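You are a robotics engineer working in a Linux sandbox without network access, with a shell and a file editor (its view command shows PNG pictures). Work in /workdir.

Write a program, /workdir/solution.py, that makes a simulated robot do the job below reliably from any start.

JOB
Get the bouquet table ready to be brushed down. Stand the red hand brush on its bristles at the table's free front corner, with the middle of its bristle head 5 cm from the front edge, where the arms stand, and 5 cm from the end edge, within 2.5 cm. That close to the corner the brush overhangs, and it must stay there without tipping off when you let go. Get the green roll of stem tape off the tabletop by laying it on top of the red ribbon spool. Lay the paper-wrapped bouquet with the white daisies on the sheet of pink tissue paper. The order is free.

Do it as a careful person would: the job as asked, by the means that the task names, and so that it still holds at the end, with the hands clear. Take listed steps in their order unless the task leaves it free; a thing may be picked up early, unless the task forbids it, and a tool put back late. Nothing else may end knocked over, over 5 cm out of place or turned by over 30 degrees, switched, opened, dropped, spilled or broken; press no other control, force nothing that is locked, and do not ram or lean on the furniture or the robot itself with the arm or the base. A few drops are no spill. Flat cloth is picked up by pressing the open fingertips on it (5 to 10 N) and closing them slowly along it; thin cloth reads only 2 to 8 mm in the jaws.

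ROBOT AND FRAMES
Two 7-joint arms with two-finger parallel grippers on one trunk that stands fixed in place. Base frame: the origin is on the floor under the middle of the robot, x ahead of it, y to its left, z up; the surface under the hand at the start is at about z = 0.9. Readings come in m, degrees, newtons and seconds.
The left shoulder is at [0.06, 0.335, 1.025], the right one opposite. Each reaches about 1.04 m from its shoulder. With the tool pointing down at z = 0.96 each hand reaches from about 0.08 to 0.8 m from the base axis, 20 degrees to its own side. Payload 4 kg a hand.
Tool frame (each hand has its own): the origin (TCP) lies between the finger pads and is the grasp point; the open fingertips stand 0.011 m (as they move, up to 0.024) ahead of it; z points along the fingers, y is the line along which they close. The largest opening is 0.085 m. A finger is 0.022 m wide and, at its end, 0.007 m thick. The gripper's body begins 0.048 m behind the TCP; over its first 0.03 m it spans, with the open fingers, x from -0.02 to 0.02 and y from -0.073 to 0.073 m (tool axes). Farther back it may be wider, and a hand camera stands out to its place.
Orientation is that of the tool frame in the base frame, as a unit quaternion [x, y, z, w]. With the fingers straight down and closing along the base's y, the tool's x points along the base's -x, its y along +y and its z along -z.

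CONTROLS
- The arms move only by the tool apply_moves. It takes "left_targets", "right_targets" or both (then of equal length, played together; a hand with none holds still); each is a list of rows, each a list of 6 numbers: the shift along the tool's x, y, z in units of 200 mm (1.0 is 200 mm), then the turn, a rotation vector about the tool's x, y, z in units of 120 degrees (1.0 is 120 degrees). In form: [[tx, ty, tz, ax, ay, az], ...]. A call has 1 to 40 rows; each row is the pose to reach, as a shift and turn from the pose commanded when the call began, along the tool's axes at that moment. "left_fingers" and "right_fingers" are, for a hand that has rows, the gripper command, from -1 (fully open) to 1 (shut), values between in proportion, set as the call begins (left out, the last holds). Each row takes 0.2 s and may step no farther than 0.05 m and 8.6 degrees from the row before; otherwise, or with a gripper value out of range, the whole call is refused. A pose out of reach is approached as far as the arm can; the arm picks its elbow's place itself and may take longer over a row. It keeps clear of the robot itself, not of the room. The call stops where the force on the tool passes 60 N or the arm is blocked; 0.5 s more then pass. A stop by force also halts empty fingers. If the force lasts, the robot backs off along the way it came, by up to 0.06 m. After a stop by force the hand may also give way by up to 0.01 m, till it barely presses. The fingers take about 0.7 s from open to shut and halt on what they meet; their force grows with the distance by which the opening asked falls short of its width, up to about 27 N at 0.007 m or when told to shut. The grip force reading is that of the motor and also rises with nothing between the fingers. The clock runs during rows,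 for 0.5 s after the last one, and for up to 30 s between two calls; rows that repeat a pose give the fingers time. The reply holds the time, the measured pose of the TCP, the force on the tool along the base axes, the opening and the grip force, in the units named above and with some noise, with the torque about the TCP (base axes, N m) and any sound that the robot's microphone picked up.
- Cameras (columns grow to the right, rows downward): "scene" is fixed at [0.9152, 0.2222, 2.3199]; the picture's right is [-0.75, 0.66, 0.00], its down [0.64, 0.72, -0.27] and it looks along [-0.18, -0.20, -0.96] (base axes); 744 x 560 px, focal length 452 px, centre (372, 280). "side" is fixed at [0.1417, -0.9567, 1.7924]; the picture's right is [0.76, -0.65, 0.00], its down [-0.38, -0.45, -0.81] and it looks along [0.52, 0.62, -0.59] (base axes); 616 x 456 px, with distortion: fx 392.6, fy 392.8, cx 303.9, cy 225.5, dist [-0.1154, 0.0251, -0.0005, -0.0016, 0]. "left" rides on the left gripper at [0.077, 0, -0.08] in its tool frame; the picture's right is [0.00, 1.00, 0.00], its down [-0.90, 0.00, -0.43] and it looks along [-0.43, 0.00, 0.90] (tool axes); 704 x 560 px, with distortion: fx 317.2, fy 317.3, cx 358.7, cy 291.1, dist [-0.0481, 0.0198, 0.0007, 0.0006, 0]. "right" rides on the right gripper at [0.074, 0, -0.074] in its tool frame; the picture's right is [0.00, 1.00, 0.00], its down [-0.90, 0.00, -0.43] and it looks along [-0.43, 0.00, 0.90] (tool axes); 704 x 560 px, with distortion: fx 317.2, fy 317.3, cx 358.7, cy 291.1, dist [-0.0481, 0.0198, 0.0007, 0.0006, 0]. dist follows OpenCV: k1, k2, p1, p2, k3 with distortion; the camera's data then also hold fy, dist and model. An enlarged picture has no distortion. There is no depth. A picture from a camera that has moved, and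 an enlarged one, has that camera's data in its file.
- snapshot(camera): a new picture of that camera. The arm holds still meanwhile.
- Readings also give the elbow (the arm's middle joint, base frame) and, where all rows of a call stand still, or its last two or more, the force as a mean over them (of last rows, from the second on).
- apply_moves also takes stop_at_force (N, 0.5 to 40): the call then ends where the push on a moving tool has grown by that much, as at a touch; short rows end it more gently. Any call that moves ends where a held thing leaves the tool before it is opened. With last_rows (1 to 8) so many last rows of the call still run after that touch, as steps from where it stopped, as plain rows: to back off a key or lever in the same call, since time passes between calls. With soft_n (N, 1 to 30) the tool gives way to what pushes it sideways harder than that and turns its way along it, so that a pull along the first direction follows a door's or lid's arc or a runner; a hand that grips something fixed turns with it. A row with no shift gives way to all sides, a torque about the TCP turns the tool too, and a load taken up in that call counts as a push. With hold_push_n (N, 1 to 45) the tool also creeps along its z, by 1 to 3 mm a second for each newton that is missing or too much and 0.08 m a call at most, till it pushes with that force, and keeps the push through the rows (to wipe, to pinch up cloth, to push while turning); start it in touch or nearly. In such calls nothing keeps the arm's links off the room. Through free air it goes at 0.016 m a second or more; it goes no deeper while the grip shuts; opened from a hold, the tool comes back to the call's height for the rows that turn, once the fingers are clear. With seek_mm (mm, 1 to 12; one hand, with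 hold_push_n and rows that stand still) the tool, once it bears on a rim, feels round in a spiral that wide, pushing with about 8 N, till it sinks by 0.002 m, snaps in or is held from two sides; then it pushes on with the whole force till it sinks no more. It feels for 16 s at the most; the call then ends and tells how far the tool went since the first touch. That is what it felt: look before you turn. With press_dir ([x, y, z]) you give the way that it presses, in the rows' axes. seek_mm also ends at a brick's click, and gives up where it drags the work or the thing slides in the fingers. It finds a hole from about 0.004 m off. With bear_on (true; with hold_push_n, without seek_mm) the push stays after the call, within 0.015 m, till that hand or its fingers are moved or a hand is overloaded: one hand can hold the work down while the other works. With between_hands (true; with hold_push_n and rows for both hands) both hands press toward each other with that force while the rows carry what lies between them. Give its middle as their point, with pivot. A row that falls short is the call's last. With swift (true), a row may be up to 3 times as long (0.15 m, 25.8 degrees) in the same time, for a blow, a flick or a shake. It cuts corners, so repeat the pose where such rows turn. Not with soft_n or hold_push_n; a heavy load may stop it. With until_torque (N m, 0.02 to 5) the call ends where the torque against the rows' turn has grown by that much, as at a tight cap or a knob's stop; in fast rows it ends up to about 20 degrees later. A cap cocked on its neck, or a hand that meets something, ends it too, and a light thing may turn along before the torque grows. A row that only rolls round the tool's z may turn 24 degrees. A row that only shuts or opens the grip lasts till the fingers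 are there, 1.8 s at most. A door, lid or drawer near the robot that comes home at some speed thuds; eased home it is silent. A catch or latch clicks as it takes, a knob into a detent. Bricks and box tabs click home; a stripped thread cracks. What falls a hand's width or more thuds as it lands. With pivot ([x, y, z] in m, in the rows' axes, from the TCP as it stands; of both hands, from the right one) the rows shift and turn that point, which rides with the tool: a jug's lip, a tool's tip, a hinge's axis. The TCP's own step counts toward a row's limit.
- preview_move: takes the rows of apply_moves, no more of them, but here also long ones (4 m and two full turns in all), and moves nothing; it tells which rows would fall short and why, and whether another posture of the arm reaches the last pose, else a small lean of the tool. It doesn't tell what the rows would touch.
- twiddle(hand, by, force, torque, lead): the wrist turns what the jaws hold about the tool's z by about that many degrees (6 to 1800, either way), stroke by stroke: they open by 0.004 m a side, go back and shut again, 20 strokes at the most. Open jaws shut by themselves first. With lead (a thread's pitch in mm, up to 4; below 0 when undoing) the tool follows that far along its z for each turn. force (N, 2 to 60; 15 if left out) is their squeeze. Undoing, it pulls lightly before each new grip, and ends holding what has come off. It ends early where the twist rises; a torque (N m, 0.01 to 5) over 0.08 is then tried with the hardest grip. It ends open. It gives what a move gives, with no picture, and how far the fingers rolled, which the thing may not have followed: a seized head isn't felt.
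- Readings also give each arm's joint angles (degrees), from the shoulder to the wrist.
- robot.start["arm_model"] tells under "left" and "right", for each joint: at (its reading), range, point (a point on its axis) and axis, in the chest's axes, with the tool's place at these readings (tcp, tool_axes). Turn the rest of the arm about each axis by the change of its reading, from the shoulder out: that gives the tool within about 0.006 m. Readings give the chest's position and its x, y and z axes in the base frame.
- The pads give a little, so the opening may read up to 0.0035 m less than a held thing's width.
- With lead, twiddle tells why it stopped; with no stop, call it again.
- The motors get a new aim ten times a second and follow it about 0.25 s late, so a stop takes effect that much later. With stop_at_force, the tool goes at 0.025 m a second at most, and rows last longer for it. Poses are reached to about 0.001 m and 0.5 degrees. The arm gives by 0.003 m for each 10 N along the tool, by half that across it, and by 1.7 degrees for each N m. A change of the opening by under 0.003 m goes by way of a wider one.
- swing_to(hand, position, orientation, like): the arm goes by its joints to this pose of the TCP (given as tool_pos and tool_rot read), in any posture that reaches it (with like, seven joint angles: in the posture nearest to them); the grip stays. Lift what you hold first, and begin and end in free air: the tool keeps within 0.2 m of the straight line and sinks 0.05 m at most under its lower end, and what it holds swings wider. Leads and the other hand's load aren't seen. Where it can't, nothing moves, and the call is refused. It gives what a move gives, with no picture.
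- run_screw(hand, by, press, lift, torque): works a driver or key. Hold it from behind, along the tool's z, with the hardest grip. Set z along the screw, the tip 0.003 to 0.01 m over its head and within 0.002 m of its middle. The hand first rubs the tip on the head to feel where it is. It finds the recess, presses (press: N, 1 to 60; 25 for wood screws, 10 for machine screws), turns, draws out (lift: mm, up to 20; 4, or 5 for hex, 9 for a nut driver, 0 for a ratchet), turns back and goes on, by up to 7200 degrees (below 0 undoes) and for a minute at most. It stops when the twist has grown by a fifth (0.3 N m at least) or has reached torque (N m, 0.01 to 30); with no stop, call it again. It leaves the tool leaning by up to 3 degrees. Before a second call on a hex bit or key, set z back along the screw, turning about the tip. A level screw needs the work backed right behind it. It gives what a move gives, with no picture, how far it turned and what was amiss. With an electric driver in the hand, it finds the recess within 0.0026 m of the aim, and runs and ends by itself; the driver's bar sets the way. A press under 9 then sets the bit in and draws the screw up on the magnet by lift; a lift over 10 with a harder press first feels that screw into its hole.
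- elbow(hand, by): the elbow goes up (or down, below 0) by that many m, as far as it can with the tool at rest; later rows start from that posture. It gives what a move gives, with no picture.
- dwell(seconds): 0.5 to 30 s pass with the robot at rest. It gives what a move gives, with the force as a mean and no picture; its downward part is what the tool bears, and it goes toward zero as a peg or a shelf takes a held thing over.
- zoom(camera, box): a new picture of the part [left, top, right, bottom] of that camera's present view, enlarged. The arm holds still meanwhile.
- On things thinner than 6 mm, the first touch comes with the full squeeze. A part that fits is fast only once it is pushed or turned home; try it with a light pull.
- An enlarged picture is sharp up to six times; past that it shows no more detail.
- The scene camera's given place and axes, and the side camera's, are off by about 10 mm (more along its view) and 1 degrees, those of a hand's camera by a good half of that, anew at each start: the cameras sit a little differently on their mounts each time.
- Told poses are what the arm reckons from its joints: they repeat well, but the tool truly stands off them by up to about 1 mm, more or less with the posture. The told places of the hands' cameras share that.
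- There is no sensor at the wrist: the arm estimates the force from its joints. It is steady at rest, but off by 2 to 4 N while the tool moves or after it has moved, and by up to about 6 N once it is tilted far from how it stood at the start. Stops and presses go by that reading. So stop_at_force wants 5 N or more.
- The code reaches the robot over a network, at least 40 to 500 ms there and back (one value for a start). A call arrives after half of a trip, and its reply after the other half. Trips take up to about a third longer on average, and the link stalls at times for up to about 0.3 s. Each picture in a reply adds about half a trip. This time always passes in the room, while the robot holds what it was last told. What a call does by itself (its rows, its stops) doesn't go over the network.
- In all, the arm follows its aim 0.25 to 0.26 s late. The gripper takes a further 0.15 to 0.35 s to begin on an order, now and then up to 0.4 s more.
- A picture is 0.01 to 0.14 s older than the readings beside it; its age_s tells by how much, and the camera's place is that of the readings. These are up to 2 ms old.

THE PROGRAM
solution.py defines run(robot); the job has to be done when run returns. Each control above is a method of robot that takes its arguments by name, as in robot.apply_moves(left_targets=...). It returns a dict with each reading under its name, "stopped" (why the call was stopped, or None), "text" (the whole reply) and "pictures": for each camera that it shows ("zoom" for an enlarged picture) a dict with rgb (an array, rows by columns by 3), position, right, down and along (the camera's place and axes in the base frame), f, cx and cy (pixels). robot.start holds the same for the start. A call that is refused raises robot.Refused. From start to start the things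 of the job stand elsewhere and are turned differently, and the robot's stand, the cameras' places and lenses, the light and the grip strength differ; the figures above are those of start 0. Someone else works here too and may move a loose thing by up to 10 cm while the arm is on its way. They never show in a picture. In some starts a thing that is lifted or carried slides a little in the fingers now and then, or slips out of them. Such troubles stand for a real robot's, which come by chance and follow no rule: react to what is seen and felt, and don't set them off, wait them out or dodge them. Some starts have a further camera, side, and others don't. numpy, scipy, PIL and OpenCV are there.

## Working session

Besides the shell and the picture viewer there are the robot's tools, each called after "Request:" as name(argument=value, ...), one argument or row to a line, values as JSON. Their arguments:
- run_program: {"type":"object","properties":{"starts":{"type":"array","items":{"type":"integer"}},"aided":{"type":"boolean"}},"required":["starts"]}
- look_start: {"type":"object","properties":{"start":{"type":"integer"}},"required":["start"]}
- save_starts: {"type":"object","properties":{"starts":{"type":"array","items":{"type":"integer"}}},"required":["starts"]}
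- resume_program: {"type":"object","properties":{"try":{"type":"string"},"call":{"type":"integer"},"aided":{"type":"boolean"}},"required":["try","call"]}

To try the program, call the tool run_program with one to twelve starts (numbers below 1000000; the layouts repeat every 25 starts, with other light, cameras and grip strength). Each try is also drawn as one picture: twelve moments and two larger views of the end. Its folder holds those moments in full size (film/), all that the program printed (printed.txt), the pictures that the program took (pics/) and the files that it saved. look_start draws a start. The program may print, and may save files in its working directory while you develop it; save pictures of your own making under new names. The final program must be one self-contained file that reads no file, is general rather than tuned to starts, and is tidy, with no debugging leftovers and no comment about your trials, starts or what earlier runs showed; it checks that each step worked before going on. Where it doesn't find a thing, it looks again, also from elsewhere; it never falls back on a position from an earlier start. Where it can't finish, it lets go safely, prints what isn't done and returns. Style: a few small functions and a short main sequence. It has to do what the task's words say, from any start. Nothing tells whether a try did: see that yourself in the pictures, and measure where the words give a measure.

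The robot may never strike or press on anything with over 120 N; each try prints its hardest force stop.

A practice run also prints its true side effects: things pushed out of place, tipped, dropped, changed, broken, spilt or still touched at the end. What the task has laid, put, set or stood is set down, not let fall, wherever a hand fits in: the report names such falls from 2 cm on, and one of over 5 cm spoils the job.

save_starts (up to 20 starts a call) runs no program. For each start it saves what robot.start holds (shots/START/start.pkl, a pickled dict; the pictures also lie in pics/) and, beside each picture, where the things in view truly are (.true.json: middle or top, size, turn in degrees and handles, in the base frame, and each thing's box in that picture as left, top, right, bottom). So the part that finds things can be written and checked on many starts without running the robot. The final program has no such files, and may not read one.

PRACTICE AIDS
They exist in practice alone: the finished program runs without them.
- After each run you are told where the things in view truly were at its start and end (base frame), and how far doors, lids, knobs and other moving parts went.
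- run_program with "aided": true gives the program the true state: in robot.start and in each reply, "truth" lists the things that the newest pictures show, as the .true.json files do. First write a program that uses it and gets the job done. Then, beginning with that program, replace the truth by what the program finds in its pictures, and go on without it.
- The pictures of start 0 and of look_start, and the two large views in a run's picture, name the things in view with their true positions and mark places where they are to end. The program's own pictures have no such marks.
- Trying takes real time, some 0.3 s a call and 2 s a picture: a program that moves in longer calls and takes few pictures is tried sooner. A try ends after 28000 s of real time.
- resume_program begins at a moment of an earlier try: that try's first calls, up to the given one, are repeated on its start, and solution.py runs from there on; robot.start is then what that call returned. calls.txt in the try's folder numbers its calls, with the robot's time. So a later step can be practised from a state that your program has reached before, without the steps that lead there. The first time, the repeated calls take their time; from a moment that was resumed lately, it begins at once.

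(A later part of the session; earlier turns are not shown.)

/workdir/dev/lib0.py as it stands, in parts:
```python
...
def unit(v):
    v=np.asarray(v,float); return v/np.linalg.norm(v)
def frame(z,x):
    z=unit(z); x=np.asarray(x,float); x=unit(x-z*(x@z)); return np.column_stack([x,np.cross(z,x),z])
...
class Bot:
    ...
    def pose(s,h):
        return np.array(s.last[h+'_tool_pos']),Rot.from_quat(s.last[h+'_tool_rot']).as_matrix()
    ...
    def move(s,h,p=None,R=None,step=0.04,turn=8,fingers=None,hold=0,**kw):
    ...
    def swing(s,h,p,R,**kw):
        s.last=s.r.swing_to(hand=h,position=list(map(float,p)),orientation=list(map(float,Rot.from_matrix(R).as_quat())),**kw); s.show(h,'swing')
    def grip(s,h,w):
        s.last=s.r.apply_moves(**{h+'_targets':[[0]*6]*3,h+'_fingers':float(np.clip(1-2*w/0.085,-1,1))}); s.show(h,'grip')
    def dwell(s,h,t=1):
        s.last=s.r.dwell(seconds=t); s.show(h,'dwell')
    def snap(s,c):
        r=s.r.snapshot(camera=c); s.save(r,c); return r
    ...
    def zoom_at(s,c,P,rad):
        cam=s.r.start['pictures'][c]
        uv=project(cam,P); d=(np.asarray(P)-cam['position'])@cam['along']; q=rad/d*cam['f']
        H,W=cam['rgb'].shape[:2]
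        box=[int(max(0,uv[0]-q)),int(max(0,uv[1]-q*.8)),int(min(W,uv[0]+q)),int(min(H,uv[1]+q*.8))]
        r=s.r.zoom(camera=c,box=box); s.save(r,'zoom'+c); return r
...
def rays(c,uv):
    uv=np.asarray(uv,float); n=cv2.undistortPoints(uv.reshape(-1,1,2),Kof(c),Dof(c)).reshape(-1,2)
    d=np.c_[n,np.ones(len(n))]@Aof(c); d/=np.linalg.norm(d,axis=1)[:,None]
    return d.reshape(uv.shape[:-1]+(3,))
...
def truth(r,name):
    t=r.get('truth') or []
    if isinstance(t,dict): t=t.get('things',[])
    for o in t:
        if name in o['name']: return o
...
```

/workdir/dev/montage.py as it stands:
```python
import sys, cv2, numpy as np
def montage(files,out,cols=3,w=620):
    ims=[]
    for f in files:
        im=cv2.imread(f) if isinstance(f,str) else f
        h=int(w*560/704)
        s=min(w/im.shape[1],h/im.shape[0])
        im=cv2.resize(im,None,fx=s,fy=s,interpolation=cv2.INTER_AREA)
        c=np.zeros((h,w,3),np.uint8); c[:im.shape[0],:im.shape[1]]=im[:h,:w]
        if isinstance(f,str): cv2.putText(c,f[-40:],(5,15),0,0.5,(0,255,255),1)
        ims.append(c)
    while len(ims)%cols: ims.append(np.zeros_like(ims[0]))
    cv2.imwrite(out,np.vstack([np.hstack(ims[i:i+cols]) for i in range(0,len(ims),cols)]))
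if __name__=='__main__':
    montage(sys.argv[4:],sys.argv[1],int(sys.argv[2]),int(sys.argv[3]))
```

View /workdir/pics/m.png

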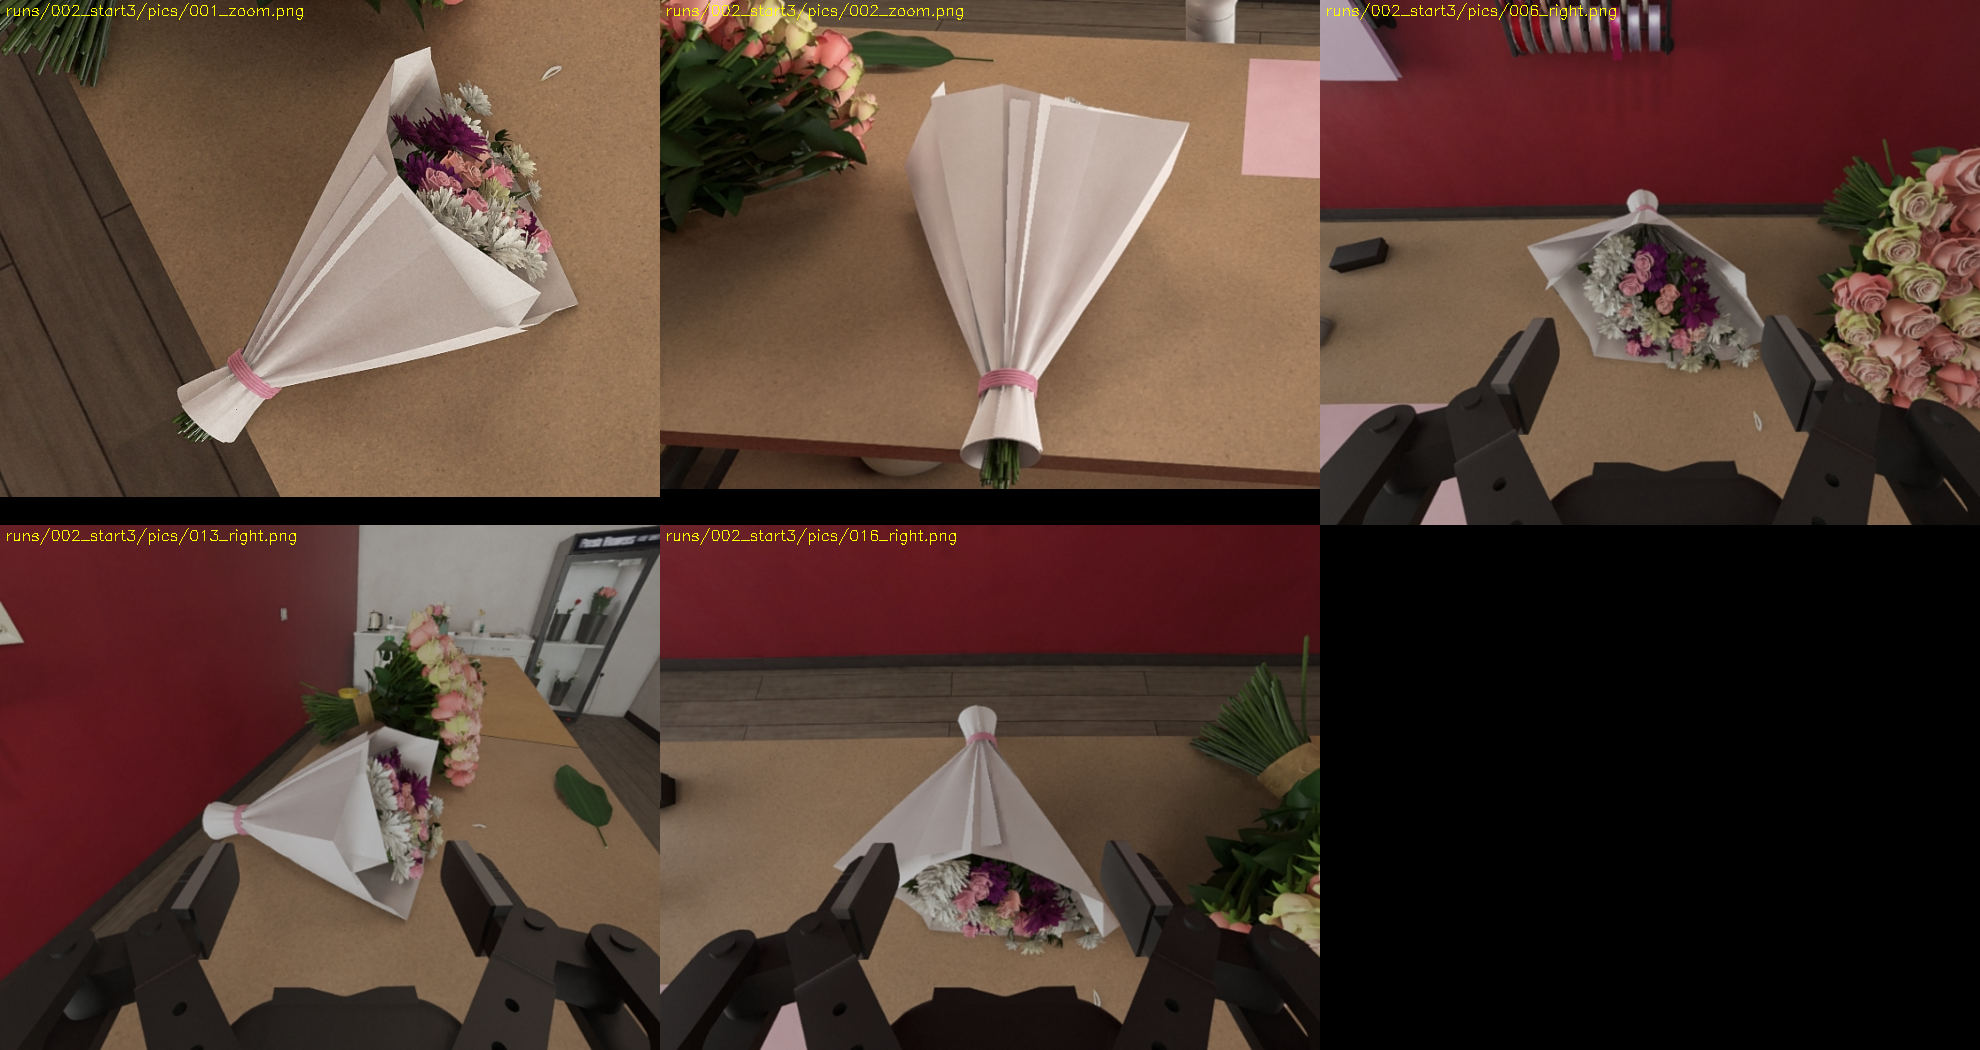

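```bash
cd /workdir; cat > dev/tri.py <<'E'
exec(open('dev/lib0.py').read())
import glob
fs=sorted(glob.glob('runs/002_start3/r*.pkl'))
C=[list(pickle.load(open(f,'rb'))['pictures'].values())[0] for f in fs]
C=dict(z1=C[0],z2=C[1],a=C[2],b=C[4],c=C[5])
off=dict(z1=(0,0),z2=(660,0),a=(1320,0),b=(0,525),c=(660,525))
print({k:c['rgb'].shape for k,c in C.items()})
def tri(d):
    A=np.zeros((3,3));b=np.zeros(3);L=[]
    for k,uv in d.items():
        c=C[k]; s=min(660/c['rgb'].shape[1],525/c['rgb'].shape[0])
        r=rays(c,(np.array(uv)-off[k])/s); M=np.eye(3)-np.outer(r,r); A+=M; b+=M@c['position']; L.append((M,c['position']))
    P=np.linalg.solve(A,b); return P,[round(float(np.linalg.norm(M@(P-p))),4) for M,p in L]
pts=dict(A=dict(z1=(540,293),z2=(1189,123),a=(1528,247),c=(833,866),b=(385,905)),
B=dict(z1=(400,178),z2=(1040,94),c=(975,854)),
B2=dict(z1=(388,133),z2=(1003,85),c=(1010,862)),
C=dict(z1=(395,59),a=(1745,273),c=(1103,901),b=(385,727)),
D=dict(z1=(431,47),b=(439,741),z2=(944,82)),
E=dict(z1=(577,305),a=(1594,357),b=(407,920)),
F=dict(z1=(527,330),a=(1547,289)),
N=dict(z1=(254,374),z2=(1008,387),b=(241,820),c=(983,740)),
T=dict(z1=(205,417),z2=(1001,455),b=(212,821),c=(977,718)))
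for k,d in pts.items():
    P,e=tri(d); print(k,P,P-[0.826,-0.509,0.9],e)
for i in range(13):
    s=pickle.load(open(f'shots/{i}/start.pkl','rb'))
    print(i,s['left_tool_pos'],s['left_joint angles'],s['right_tool_pos'],s['right_joint angles'],s['chest position'],list(s['pictures']))
    for h in('left','right'):
        c=s['pictures'][h]; R=Rot.from_quat(s[h+'_tool_rot']).as_matrix()
        print('    ',R.T@(c['position']-s[h+'_tool_pos']),R.T@c['along'],c['f'],c['rgb'].shape,end='')
    print()
E
python3 dev/tri.py
```

```text
{'z1': (560, 744, 3), 'z2': (456, 616, 3), 'a': (560, 704, 3), 'b': (560, 704, 3), 'c': (560, 704, 3)}
A [ 0.6806 -0.3041  1.1013] [-0.1454  0.2049  0.2013] [0.0223, 0.0086, 0.0299, 0.0293, 0.0469]
B [ 0.7197 -0.4775  1.1483] [-0.1063  0.0315  0.2483] [0.007, 0.0054, 0.0072]
B2 [ 0.71   -0.5197  1.1558] [-0.116  -0.0107  0.2558] [0.0038, 0.0023, 0.003]
C [ 0.6826 -0.6309  1.1086] [-0.1434 -0.1219  0.2086] [0.0158, 0.017, 0.014, 0.0431]
D [ 0.6283 -0.6207  1.1066] [-0.1977 -0.1117  0.2066] [0.003, 0.0046, 0.0023]
E [ 0.6196 -0.3877  0.9044] [-0.2064  0.1213  0.0044] [0.0096, 0.0025, 0.0085]
F [ 0.6886 -0.3205  1.0301] [-0.1374  0.1885  0.1301] [0.0016, 0.0016]
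N [ 0.9705 -0.4765  0.9463] [0.1445 0.0325 0.0463] [0.0064, 0.005, 0.0022, 0.0062]
T [ 1.0389 -0.466   0.9298] [0.2129 0.043  0.0298] [0.0065, 0.0059, 0.0007, 0.0022]
0 [0.4037, 0.4332, 1.1451] [-0.9, 5.8, 18.4, 82.4, -1.8, 92.1, -160.9] [0.4598, -0.0126, 1.1454] [34.9, 29.0, -7.3, 49.9, 3.6, 101.2, 139.4] [-0.0001, 0.0001, 1.0249] ['scene', 'right', 'left', 'side']
     [ 0.077   0.0003 -0.0794] [-0.4303  0.0001  0.9027] 317.2 (560, 704, 3)     [ 0.075   0.0002 -0.0742] [-0.4302  0.0006  0.9027] 317.2 (560, 704, 3)
1 [0.3733, 0.2684, 1.1771] [-1.8, 1.5, -13.4, 81.0, 0.5, 97.6, 168.4] [0.457, -0.0483, 1.1449] [32.4, 25.0, -5.3, 56.4, 2.2, 98.7, 143.2] [0.0002, 0.0001, 1.0248] ['scene', 'right', 'left', 'side']
     [ 0.0775 -0.0005 -0.0791] [-0.4302  0.0002  0.9027] 317.2 (560, 704, 3)     [ 0.0769 -0.0007 -0.0797] [-0.4305  0.0005  0.9026] 317.2 (560, 704, 3)
2 [0.2886, 0.2422, 1.2374] [60.7, -9.6, 30.4, 78.5, 5.1, 109.7, 151.0] [0.4556, -0.0564, 1.1449] [29.6, 24.3, -8.9, 57.6, 3.7, 98.4, 142.9] [-0.0001, 0.0, 1.025] ['scene', 'right', 'left', 'side']
     [ 0.0766  0.0006 -0.0792] [-0.4308 -0.0007  0.9025] 317.2 (560, 704, 3)     [ 0.0769  0.0007 -0.0797] [-0.4314 -0.0004  0.9021] 317.2 (560, 704, 3)
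3 [0.3924, 0.3756, 1.1452] [0.4, 2.6, 9.0, 85.6, -0.4, 91.7, -171.1] [0.3758, -0.0156, 1.2251] [44.7, 21.5, -0.1, 46.3, 0.0, 112.1, 135.2] [-0.0001, -0.0001, 1.0247] ['scene', 'right', 'left', 'side']
     [ 0.0767  0.0005 -0.0793] [-0.4307  0.0018  0.9026] 317.2 (560, 704, 3)     [ 0.0774  0.0005 -0.0794] [-0.4301  0.0009  0.9028] 317.2 (560, 704, 3)
4 [0.3117, 0.3383, 1.2178] [-73.4, -12.0, -51.4, 80.1, -9.8, 107.2, -160.3] [0.4594, -0.0022, 1.1454] [38.0, 30.1, -3.0, 47.9, 1.7, 102.2, 139.8] [0.0002, 0.0002, 1.0247] ['scene', 'right', 'left', 'side']
     [ 0.0763 -0.0004 -0.0788] [-0.431   0.0003  0.9023] 317.2 (560, 704, 3)     [ 0.0764  0.0004 -0.0799] [-0.4306  0.0007  0.9025] 317.2 (560, 704, 3)
5 [0.391, 0.2434, 1.1724] [-34.4, 9.0, -58.7, 77.9, 7.9, 97.1, 157.1] [0.3579, -0.1168, 1.1715] [34.6, 7.5, -1.0, 75.4, 0.2, 97.1, 144.4] [-0.0, -0.0001, 1.0248] ['scene', 'right', 'left', 'side']
     [ 0.0772 -0.0003 -0.0793] [-0.4301 -0.002   0.9028] 317.2 (560, 704, 3)     [ 0.0769 -0.0008 -0.0795] [-0.4308  0.0002  0.9024] 317.2 (560, 704, 3)
6 [0.3654, 0.2797, 1.207] [122.1, -30.0, 65.0, 78.0, 29.4, 112.7, 131.8] [0.3714, -0.0613, 1.1444] [41.0, 13.5, 0.6, 72.9, -0.2, 93.8, 139.4] [-0.0002, -0.0, 1.0247] ['scene', 'right', 'left', 'side']
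     [ 0.0764  0.     -0.0798] [-0.4293 -0.0003  0.9032] 317.2 (560, 704, 3)     [ 0.0768  0.0003 -0.0796] [-0.4309  0.0008  0.9023] 317.2 (560, 704, 3)
7 [0.4158, 0.46, 1.1452] [-4.9, 8.7, 18.9, 79.1, -2.8, 92.7, -156.5] [0.4584, 0.0333, 1.1451] [42.6, 34.0, 0.8, 41.0, -0.5, 105.0, 138.0] [0.0001, 0.0, 1.0248] ['scene', 'right', 'left', 'side']
     [ 0.0766 -0.0004 -0.0793] [-0.4293 -0.0003  0.9031] 317.2 (560, 704, 3)     [ 0.0763  0.0002 -0.0797] [-0.4298 -0.0005  0.9029] 317.2 (560, 704, 3)
8 [0.4232, 0.4087, 1.1449] [34.4, 10.6, 58.9, 81.1, -9.1, 93.4, -156.4] [0.4579, 0.0418, 1.1452] [42.9, 35.1, -0.3, 39.1, 0.2, 105.8, 137.1] [0.0001, -0.0, 1.0247] ['scene', 'right', 'left', 'side']
     [ 0.0766  0.0006 -0.079 ] [-0.4314  0.0017  0.9022] 317.2 (560, 704, 3)     [ 0.0772  0.0007 -0.0794] [-0.4314  0.0002  0.9022] 317.2 (560, 704, 3)
9 [0.4182, 0.4672, 1.1455] [6.3, 9.9, 34.5, 78.7, -5.6, 93.0, -152.5] [0.4597, 0.0178, 1.1453] [40.6, 32.2, -0.6, 44.2, 0.4, 103.6, 138.9] [-0.0001, 0.0001, 1.0249] ['scene', 'right', 'left', 'side']
     [ 0.0772  0.0002 -0.0794] [-0.4305  0.0006  0.9026] 317.2 (560, 704, 3)     [ 0.0742 -0.0004 -0.0731] [-0.4316  0.0005  0.9021] 317.2 (560, 704, 3)
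10 [0.4096, 0.358, 1.1449] [111.1, -28.8, 78.6, 84.8, 28.8, 100.1, 151.0] [0.4595, -0.0099, 1.1449] [36.3, 29.2, -5.0, 49.6, 2.5, 101.3, 139.8] [-0.0001, -0.0001, 1.0247] ['scene', 'right', 'left', 'side']
     [ 0.0769  0.0006 -0.0791] [-0.4295  0.0003  0.9031] 317.2 (560, 704, 3)     [ 0.0775  0.0005 -0.0797] [-0.4302 -0.0001  0.9027] 317.2 (560, 704, 3)
11 [0.416, 0.4685, 1.1455] [6.8, 9.8, 35.3, 78.9, -5.6, 93.0, -152.1] [0.4588, 0.0286, 1.1452] [41.7, 33.4, -0.3, 42.1, 0.2, 104.4, 138.2] [-0.0, 0.0, 1.025] ['scene', 'right', 'left', 'side']
     [ 0.0768  0.001  -0.0791] [-0.4292  0.0009  0.9032] 317.2 (560, 704, 3)     [ 0.0775  0.0001 -0.0792] [-0.4288  0.0012  0.9034] 317.2 (560, 704, 3)
12 [0.4175, 0.1924, 1.1455] [-9.8, 12.8, -40.1, 76.9, 8.1, 93.2, 150.9] [0.3529, -0.1292, 1.1911] [32.9, 6.3, -1.5, 73.1, 0.1, 100.5, 145.6] [0.0001, -0.0, 1.0247] ['scene', 'right', 'left', 'side']
     [ 0.0764  0.0009 -0.079 ] [-0.4282  0.0002  0.9037] 317.2 (560, 704, 3)     [ 0.0773  0.0006 -0.0796] [-0.4293  0.001   0.9031] 317.2 (560, 704, 3)
```

```bash
cd /workdir; cat > dev/e2.py <<'E'
def run(robot):
    b=Bot(robot)
    B=np.array(truth(robot.start,'daisy')['centre']); B[2]=0.9
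    h='right'
    def tr():
        t=truth(b.last,'daisy'); print('     ',t and (t['centre'],t['yaw'],t['tilt']))
    rim=B+[-0.11,0.02,0.25]
    z=unit([np.cos(np.radians(38)),0,-np.sin(np.radians(38))])
    R=frame(z,[0,1,0])
    b.move(h,[0.38,-0.25,1.24])
    b.swing(h,rim-z*0.1,R)
    b.grip(h,0.05)
    b.snap('scene'); b.snap(h)
    for d in (-0.06,-0.04,-0.03,-0.02,-0.01,0,0.01,0.02):
        b.move(h,rim+z*d,R,step=0.01,stop_at_force=8); tr()
    b.zoom_at('side',rim,0.25); b.snap(h)
    b.grip(h,0);tr()
    b.dwell(h);tr()
    b.snap(h)
    b.move(h,b.pose(h)[0]+[-0.05,0,0.01],step=0.01);tr()
    b.move(h,b.pose(h)[0]+[0,0,0.05],step=0.01);tr()
    b.dwell(h);tr()
    b.zoom_at('side',rim,0.35)
E
cat dev/lib0.py dev/e2.py > solution.py
```

```text
(no output)
```

Request:
run_program(
  starts=[3],
  aided=true,
)

```text
start 3: the program ran to its end; ended at 30 s after 22 calls; force stops 0; side effects: mixed bouquet is still touched; picture: runs/003_start3/film.png
truly, at the start (base frame, m): hand brush middle [0.39, 0.389, 0.939], turned 90.0 degrees; bouquet table middle [0.585, -0.31, 0.45], turned -90.0 degrees; stem tape middle [0.303, 0.232, 0.906], turned -43.0 degrees; new ribbon spool middle [0.505, 0.299, 0.92], turned -15.0 degrees; wrapped daisy bouquet middle [0.826, -0.509, 1.028], turned -90.0 degrees; tissue paper middle [0.37, -0.05, 0.9], its own corners [[0.21, 0.15, 0.9], [0.21, -0.25, 0.9], [0.53, -0.25, 0.9], [0.53, 0.15, 0.9]], 100% lying open; box lid middle [0.67, 0.48, 0.972], turned -78.0 degrees; tape dispenser middle [0.65, 0.25, 0.936], turned -75.0 degrees; gift box middle [0.67, 0.48, 0.936], turned -78.0 degrees
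truly, at the end (base frame, m): hand brush middle [0.39, 0.389, 0.939], turned 90.0 degrees; bouquet table middle [0.585, -0.31, 0.45], turned -90.0 degrees; stem tape middle [0.303, 0.232, 0.906], turned -43.0 degrees; new ribbon spool middle [0.505, 0.299, 0.92], turned -15.0 degrees; wrapped daisy bouquet middle [0.799, -0.504, 1.06], turned -89.0 degrees; tissue paper middle [0.37, -0.05, 0.9], its own corners [[0.21, 0.15, 0.9], [0.21, -0.25, 0.9], [0.53, -0.25, 0.9], [0.53, 0.15, 0.9]], 100% lying open; box lid middle [0.67, 0.48, 0.972], turned -78.0 degrees; tape dispenser middle [0.65, 0.25, 0.936], turned -75.0 degrees; gift box middle [0.67, 0.48, 0.936], turned -78.0 degrees
, 1.1743] F [-1.3, -0.3, 2.1] T [0.18, 0.28, -0.29] w 0.0499 0.0 q [-25.4, 14.7, -3.4, 87.6, -32.5, 32.3, 133.0] STOP None
      ([0.826, -0.509, 1.028], -90.0, 1)
move right t 13.7 [0.6917, -0.4889, 1.1688] F [-1.2, -1.2, 1.1] T [0.19, 0.23, -0.1] w 0.0505 0.0 q [-25.2, 15.7, -3.6, 87.3, -32.6, 31.5, 133.1] STOP None
      ([0.826, -0.509, 1.028], -90.0, 1)
move right t 14.8 [0.7002, -0.4888, 1.1623] F [-1.1, -0.8, 0.8] T [0.2, 0.18, -0.21] w 0.0505 0.1 q [-25.0, 16.8, -4.1, 87.4, -33.0, 29.7, 133.7] STOP None
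      ([0.826, -0.509, 1.028], -90.0, 1)
move right t 15.8 [0.7075, -0.4896, 1.1595] F [-2.8, -0.7, 4.8] T [0.25, 0.29, -0.04] w 0.0499 0.1 q [-24.4, 18.0, -3.7, 86.0, -32.2, 30.1, 132.7] STOP None
      ([0.828, -0.509, 1.028], -90.0, 1)
move right t 17.0 [0.7153, -0.4894, 1.1506] F [-3.1, -1.3, 5.4] T [0.2, 0.3, 0.02] w 0.0513 0.1 q [-24.1, 19.2, -4.0, 85.9, -32.3, 28.8, 132.9] STOP None
      ([0.841, -0.511, 1.025], -91.0, 2)
move right t 18.2 [0.724, -0.4891, 1.1434] F [-1.5, 0.0, 5.6] T [0.09, 0.52, -0.17] w 0.0516 0.3 q [-23.7, 20.5, -4.1, 85.4, -32.3, 27.8, 132.9] STOP None
      ([0.851, -0.512, 1.023], -91.0, 2)
move right t 19.6 [0.7316, -0.4888, 1.1429] F [-1.7, -0.4, 4.0] T [0.16, 0.25, -0.15] w 0.0516 0.0 q [-22.9, 21.4, -3.7, 84.2, -31.5, 27.9, 131.8] STOP stopped in row 1 (right hand): the force on the tool changed by as much as was asked; the commanded pose now lies on the row's line, as far along as the tool got
      ([0.858, -0.512, 1.021], -91.0, 3)
grip right t 22.2 [0.7349, -0.4877, 1.1605] F [6.4, 1.1, 18.4] T [-0.39, -0.22, -0.39] w 0.0035 39.7 q [-22.7, 20.5, -4.0, 84.1, -31.6, 26.3, 132.1] STOP None
      ([0.853, -0.512, 1.022], -91.0, 2)
dwell right t 23.9 [0.7347, -0.4876, 1.1605] F [6.8, 1.6, 17.6] T [-0.15, -0.17, -0.67] w 0.0032 39.6 q [-22.2, 20.4, -3.4, 84.1, -31.3, 26.3, 130.9] STOP None
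      ([0.853, -0.512, 1.022], -91.0, 2)
move right t 26.0 [0.6853, -0.489, 1.1655] F [7.1, 1.4, 12.8] T [-0.22, -0.18, -0.27] w 0.0035 40.1 q [-28.3, 14.6, -7.2, 91.3, -35.5, 27.0, 137.6] STOP None
      ([0.81, -0.507, 1.031], -88.0, 0)
move right t 27.9 [0.6835, -0.4908, 1.2038] F [-0.8, 0.1, -6.5] T [0.19, 0.14, -0.37] w 0.0032 39.0 q [-25.5, 13.9, -3.3, 83.1, -28.5, 37.0, 128.3] STOP None
      ([0.799, -0.504, 1.061], -89.0, 5)
dwell right t 29.6 [0.6836, -0.4909, 1.2031] F [-0.1, -0.6, -5.4] T [0.23, 0.34, -0.25] w 0.0032 39.1 q [-25.6, 13.9, -3.4, 83.3, -28.6, 36.9, 128.4] STOP None
      ([0.799, -0.504, 1.06], -89.0, 5)
```

```bash
cd /workdir; python3 dev/montage.py pics/m.png 3 620 $(ls runs/003_start3/pics/*.png | grep -v 000_)
```

```text
(no output)
```

View /workdir/pics/m.png

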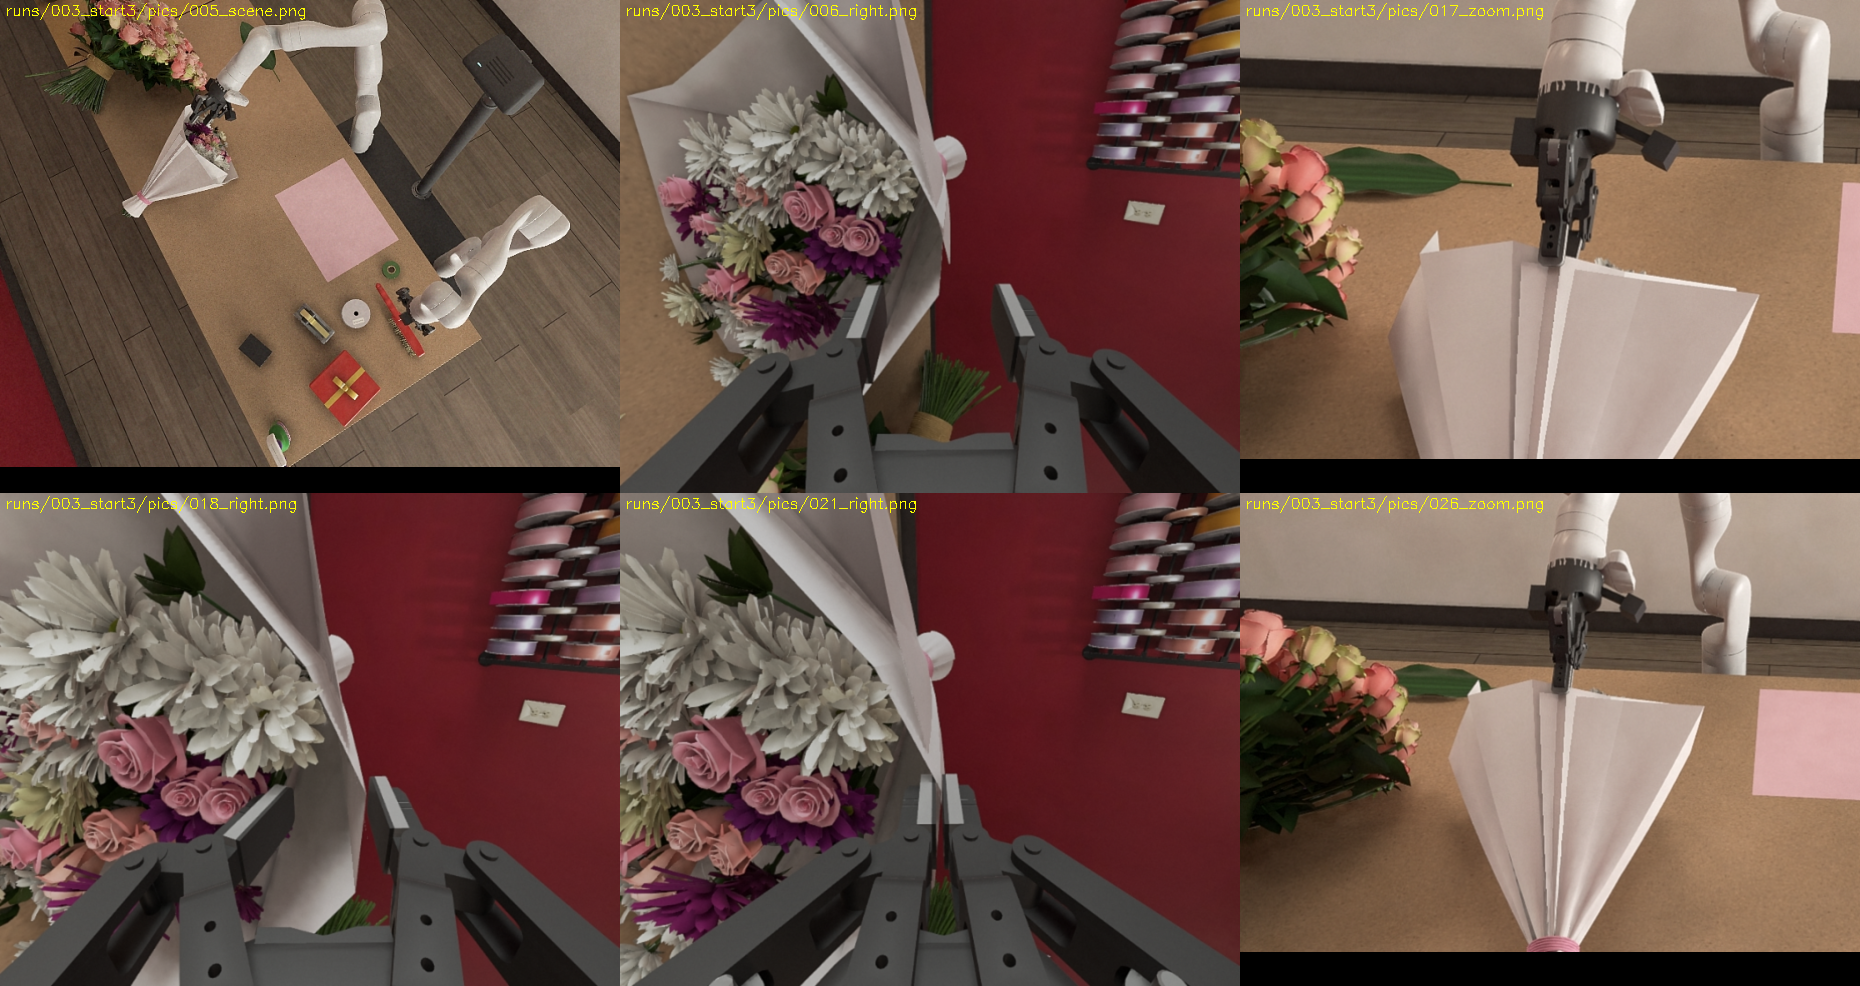

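```bash
cd /workdir; cat > dev/e2.py <<'E'
def run(robot):
    b=Bot(robot)
    B=np.array(truth(robot.start,'daisy')['centre']); B[2]=0.9
    h='right'
    def tr():
        t=truth(b.last,'daisy'); print('     ',t and (t['centre'],t['yaw'],t['tilt'],t['foot_top_z']))
    rim=B+[-0.11,0.012,0.255]
    z=unit([np.cos(np.radians(36)),0,-np.sin(np.radians(36))])
    R=frame(z,[0,1,0]); n=R[:,1]
    rim=rim+n*0.004
    b.move(h,[0.38,-0.25,1.24])
    b.swing(h,rim-z*0.1,R)
    b.grip(h,0.026)
    b.snap('scene'); b.snap(h)
    for d in (-0.03,-0.02,-0.01,0,0.005,0.01,0.015):
        b.move(h,rim+z*d,R,step=0.01,stop_at_force=8); tr()
    b.snap(h)
    b.grip(h,0);tr()
    b.dwell(h);tr()
    b.snap(h)
    p=b.pose(h)[0]
    for dz in (0.02,0.04,0.06,0.08,0.1,0.13):
        b.move(h,p+[-dz/2,0,dz],R,step=0.01);tr()
    b.dwell(h,5);tr()
    b.snap(h)
    b.zoom_at('side',rim,0.35)
    b.dwell(h,10);tr()
    print(' '*1500)
E
cat dev/lib0.py dev/e2.py > solution.py
python3 - <<'E'
import cv2,numpy as np
L=[]
for i in (1,3,6):
    im=cv2.imread(f'/workdir/shots/{i}/pics/000_right.png')
    L.append(cv2.resize(im[320:560,60:660],None,fx=2,fy=2,interpolation=cv2.INTER_CUBIC))
cv2.imwrite('/workdir/pics/m.png',np.vstack(L[:2]))
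E
```

```text
(no output)
```

Request:
run_program(
  starts=[3],
  aided=true,
)

```text
start 3: the program ran to its end; ended at 51 s after 26 calls; force stops 0; side effects: mixed bouquet is still touched; picture: runs/004_start3/film.png
truly, at the start (base frame, m): hand brush middle [0.39, 0.389, 0.939], turned 90.0 degrees; bouquet table middle [0.585, -0.31, 0.45], turned -90.0 degrees; stem tape middle [0.303, 0.232, 0.906], turned -43.0 degrees; new ribbon spool middle [0.505, 0.299, 0.92], turned -15.0 degrees; wrapped daisy bouquet middle [0.826, -0.509, 1.028], turned -90.0 degrees; tissue paper middle [0.37, -0.05, 0.9], its own corners [[0.21, 0.15, 0.9], [0.21, -0.25, 0.9], [0.53, -0.25, 0.9], [0.53, 0.15, 0.9]], 100% lying open; box lid middle [0.67, 0.48, 0.972], turned -78.0 degrees; tape dispenser middle [0.65, 0.25, 0.936], turned -75.0 degrees; gift box middle [0.67, 0.48, 0.936], turned -78.0 degrees
truly, at the end (base frame, m): hand brush middle [0.39, 0.389, 0.939], turned 90.0 degrees; bouquet table middle [0.585, -0.31, 0.45], turned -90.0 degrees; stem tape middle [0.303, 0.232, 0.906], turned -43.0 degrees; new ribbon spool middle [0.505, 0.299, 0.92], turned -15.0 degrees; wrapped daisy bouquet middle [0.763, -0.512, 1.158], turned -91.0 degrees; tissue paper middle [0.37, -0.05, 0.9], its own corners [[0.21, 0.15, 0.9], [0.21, -0.25, 0.9], [0.53, -0.25, 0.9], [0.53, 0.15, 0.9]], 100% lying open; box lid middle [0.67, 0.48, 0.972], turned -78.0 degrees; tape dispenser middle [0.65, 0.25, 0.936], turned -75.0 degrees; gift box middle [0.67, 0.48, 0.936], turned -78.0 degrees
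25, -0.4] w 0.0075 43.7 q [-31.8, 14.4, -10.6, 80.2, -26.8, 37.2, 127.0] STOP None
      ([0.788, -0.508, 1.108], -90.0, 1, [0.974, 1.243])
move right t 32.0 [0.6809, -0.4961, 1.248] F [0.4, -0.2, -6.2] T [0.18, 0.03, -0.27] w 0.0075 44.0 q [-32.0, 12.9, -10.1, 78.4, -26.1, 40.3, 125.8] STOP None
      ([0.778, -0.508, 1.128], -90.0, 1, [0.994, 1.263])
move right t 33.5 [0.6655, -0.4969, 1.2792] F [1.1, -1.2, -6.2] T [0.34, 0.17, -0.22] w 0.0067 44.1 q [-31.9, 11.0, -9.0, 74.9, -24.0, 45.5, 122.8] STOP None
      ([0.763, -0.512, 1.158], -91.0, 1, [1.021, 1.296])
dwell right t 39.2 [0.6657, -0.4967, 1.2788] F [0.6, -0.3, -4.7] T [0.28, 0.33, -0.3] w 0.0067 43.9 q [-31.9, 11.0, -9.0, 74.9, -24.1, 45.5, 122.8] STOP None
      ([0.763, -0.512, 1.158], -91.0, 1, [1.02, 1.296])
dwell right t 50.4 [0.6657, -0.4966, 1.2788] F [0.3, -0.7, -5.5] T [0.32, 0.21, -0.25] w 0.0067 43.7 q [-31.9, 11.0, -9.0, 74.9, -24.1, 45.5, 122.8] STOP None
      ([0.763, -0.512, 1.158], -91.0, 1, [1.02, 1.296])
```

```bash
cd /workdir; sed 's/q \[.*\] STOP/STOP/' runs/004_start3/printed.txt | cut -c1-150;  python3 dev/montage.py pics/m2.png 3 560 $(ls runs/004_start3/pics/*.png | grep -v 000_)
```

```text
move right t 2.0 [0.3795, -0.2498, 1.2401] F [0.6, -1.1, -0.2] T [0.11, 0.19, 0.0] w 0.0853 0.1 STOP None
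swing right t 6.5 [0.6376, -0.4968, 1.2169] F [-0.8, 0.0, 0.4] T [0.19, 0.21, -0.32] w 0.0853 0.0 STOP None
grip right t 8.4 [0.6375, -0.4969, 1.2171] F [0.1, -1.5, 0.9] T [0.26, 0.32, -0.12] w 0.0261 0.1 STOP None
move right t 12.4 [0.6941, -0.4969, 1.1752] F [-2.0, 0.6, 0.9] T [0.2, 0.08, -0.36] w 0.0261 0.1 STOP None
      ([0.826, -0.509, 1.028], -90.0, 1, [0.893, 1.163])
move right t 13.5 [0.7021, -0.4967, 1.1706] F [0.5, -1.3, 1.8] T [0.18, 0.49, -0.07] w 0.0261 0.1 STOP None
      ([0.826, -0.509, 1.028], -90.0, 1, [0.893, 1.163])
move right t 14.6 [0.71, -0.4979, 1.1638] F [-0.9, -1.0, 1.8] T [0.21, 0.32, -0.2] w 0.0261 0.1 STOP None
      ([0.826, -0.509, 1.028], -90.0, 1, [0.893, 1.163])
move right t 15.6 [0.7187, -0.4968, 1.1579] F [-1.3, -0.3, 1.4] T [0.25, 0.24, -0.17] w 0.0261 0.1 STOP None
      ([0.826, -0.509, 1.028], -90.0, 1, [0.893, 1.163])
move right t 17.3 [0.7218, -0.4977, 1.1562] F [-0.5, -0.5, 0.6] T [0.18, 0.2, -0.14] w 0.0261 0.0 STOP None
      ([0.826, -0.509, 1.028], -90.0, 1, [0.893, 1.163])
move right t 18.9 [0.727, -0.4962, 1.1525] F [0.1, -0.6, 0.8] T [0.18, 0.3, -0.1] w 0.0261 0.0 STOP None
      ([0.826, -0.509, 1.028], -90.0, 1, [0.893, 1.163])
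move right t 19.8 [0.7306, -0.497, 1.1492] F [-1.2, -0.8, 1.4] T [0.18, 0.29, -0.1] w 0.0261 0.0 STOP None
      ([0.826, -0.509, 1.028], -90.0, 1, [0.893, 1.163])
grip right t 22.7 [0.7306, -0.4967, 1.1479] F [0.0, -1.1, -0.4] T [0.19, 0.48, -0.1] w 0.0075 43.8 STOP None
      ([0.827, -0.509, 1.028], -90.0, 1, [0.893, 1.163])
dwell right t 24.4 [0.7308, -0.4968, 1.1484] F [-0.2, -1.1, -2.2] T [0.25, 0.18, -0.09] w 0.0075 43.7 STOP None
      ([0.828, -0.509, 1.028], -90.0, 1, [0.894, 1.163])
move right t 26.1 [0.7202, -0.4973, 1.1699] F [-1.5, -0.6, -6.4] T [0.14, 0.31, -0.22] w 0.0075 43.8 STOP None
      ([0.816, -0.509, 1.049], -90.0, 1, [0.911, 1.187])
move right t 28.1 [0.711, -0.4961, 1.1882] F [-0.4, -0.3, -5.4] T [0.17, 0.12, -0.31] w 0.0075 43.7 STOP None
      ([0.808, -0.508, 1.068], -90.0, 1, [0.934, 1.203])
move right t 29.4 [0.7008, -0.4976, 1.2079] F [0.4, -1.0, -5.9] T [0.22, 0.26, -0.2] w 0.0075 42.9 STOP None
      ([0.797, -0.509, 1.087], -90.0, 1, [0.951, 1.223])
move right t 30.7 [0.6906, -0.4968, 1.2281] F [-0.1, 0.5, -4.9] T [0.14, 0.25, -0.4] w 0.0075 43.7 STOP None
      ([0.788, -0.508, 1.108], -90.0, 1, [0.974, 1.243])
move right t 32.0 [0.6809, -0.4961, 1.248] F [0.4, -0.2, -6.2] T [0.18, 0.03, -0.27] w 0.0075 44.0 STOP None
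      ([0.778, -0.508, 1.128], -90.0, 1, [0.994, 1.263])
move right t 33.5 [0.6655, -0.4969, 1.2792] F [1.1, -1.2, -6.2] T [0.34, 0.17, -0.22] w 0.0067 44.1 STOP None
      ([0.763, -0.512, 1.158], -91.0, 1, [1.021, 1.296])
dwell right t 39.2 [0.6657, -0.4967, 1.2788] F [0.6, -0.3, -4.7] T [0.28, 0.33, -0.3] w 0.0067 43.9 STOP None
      ([0.763, -0.512, 1.158], -91.0, 1, [1.02, 1.296])
dwell right t 50.4 [0.6657, -0.4966, 1.2788] F [0.3, -0.7, -5.5] T [0.32, 0.21, -0.25] w 0.0067 43.7 STOP None
      ([0.763, -0.512, 1.158], -91.0, 1, [1.02, 1.296])
                                                                                                                                                      
```

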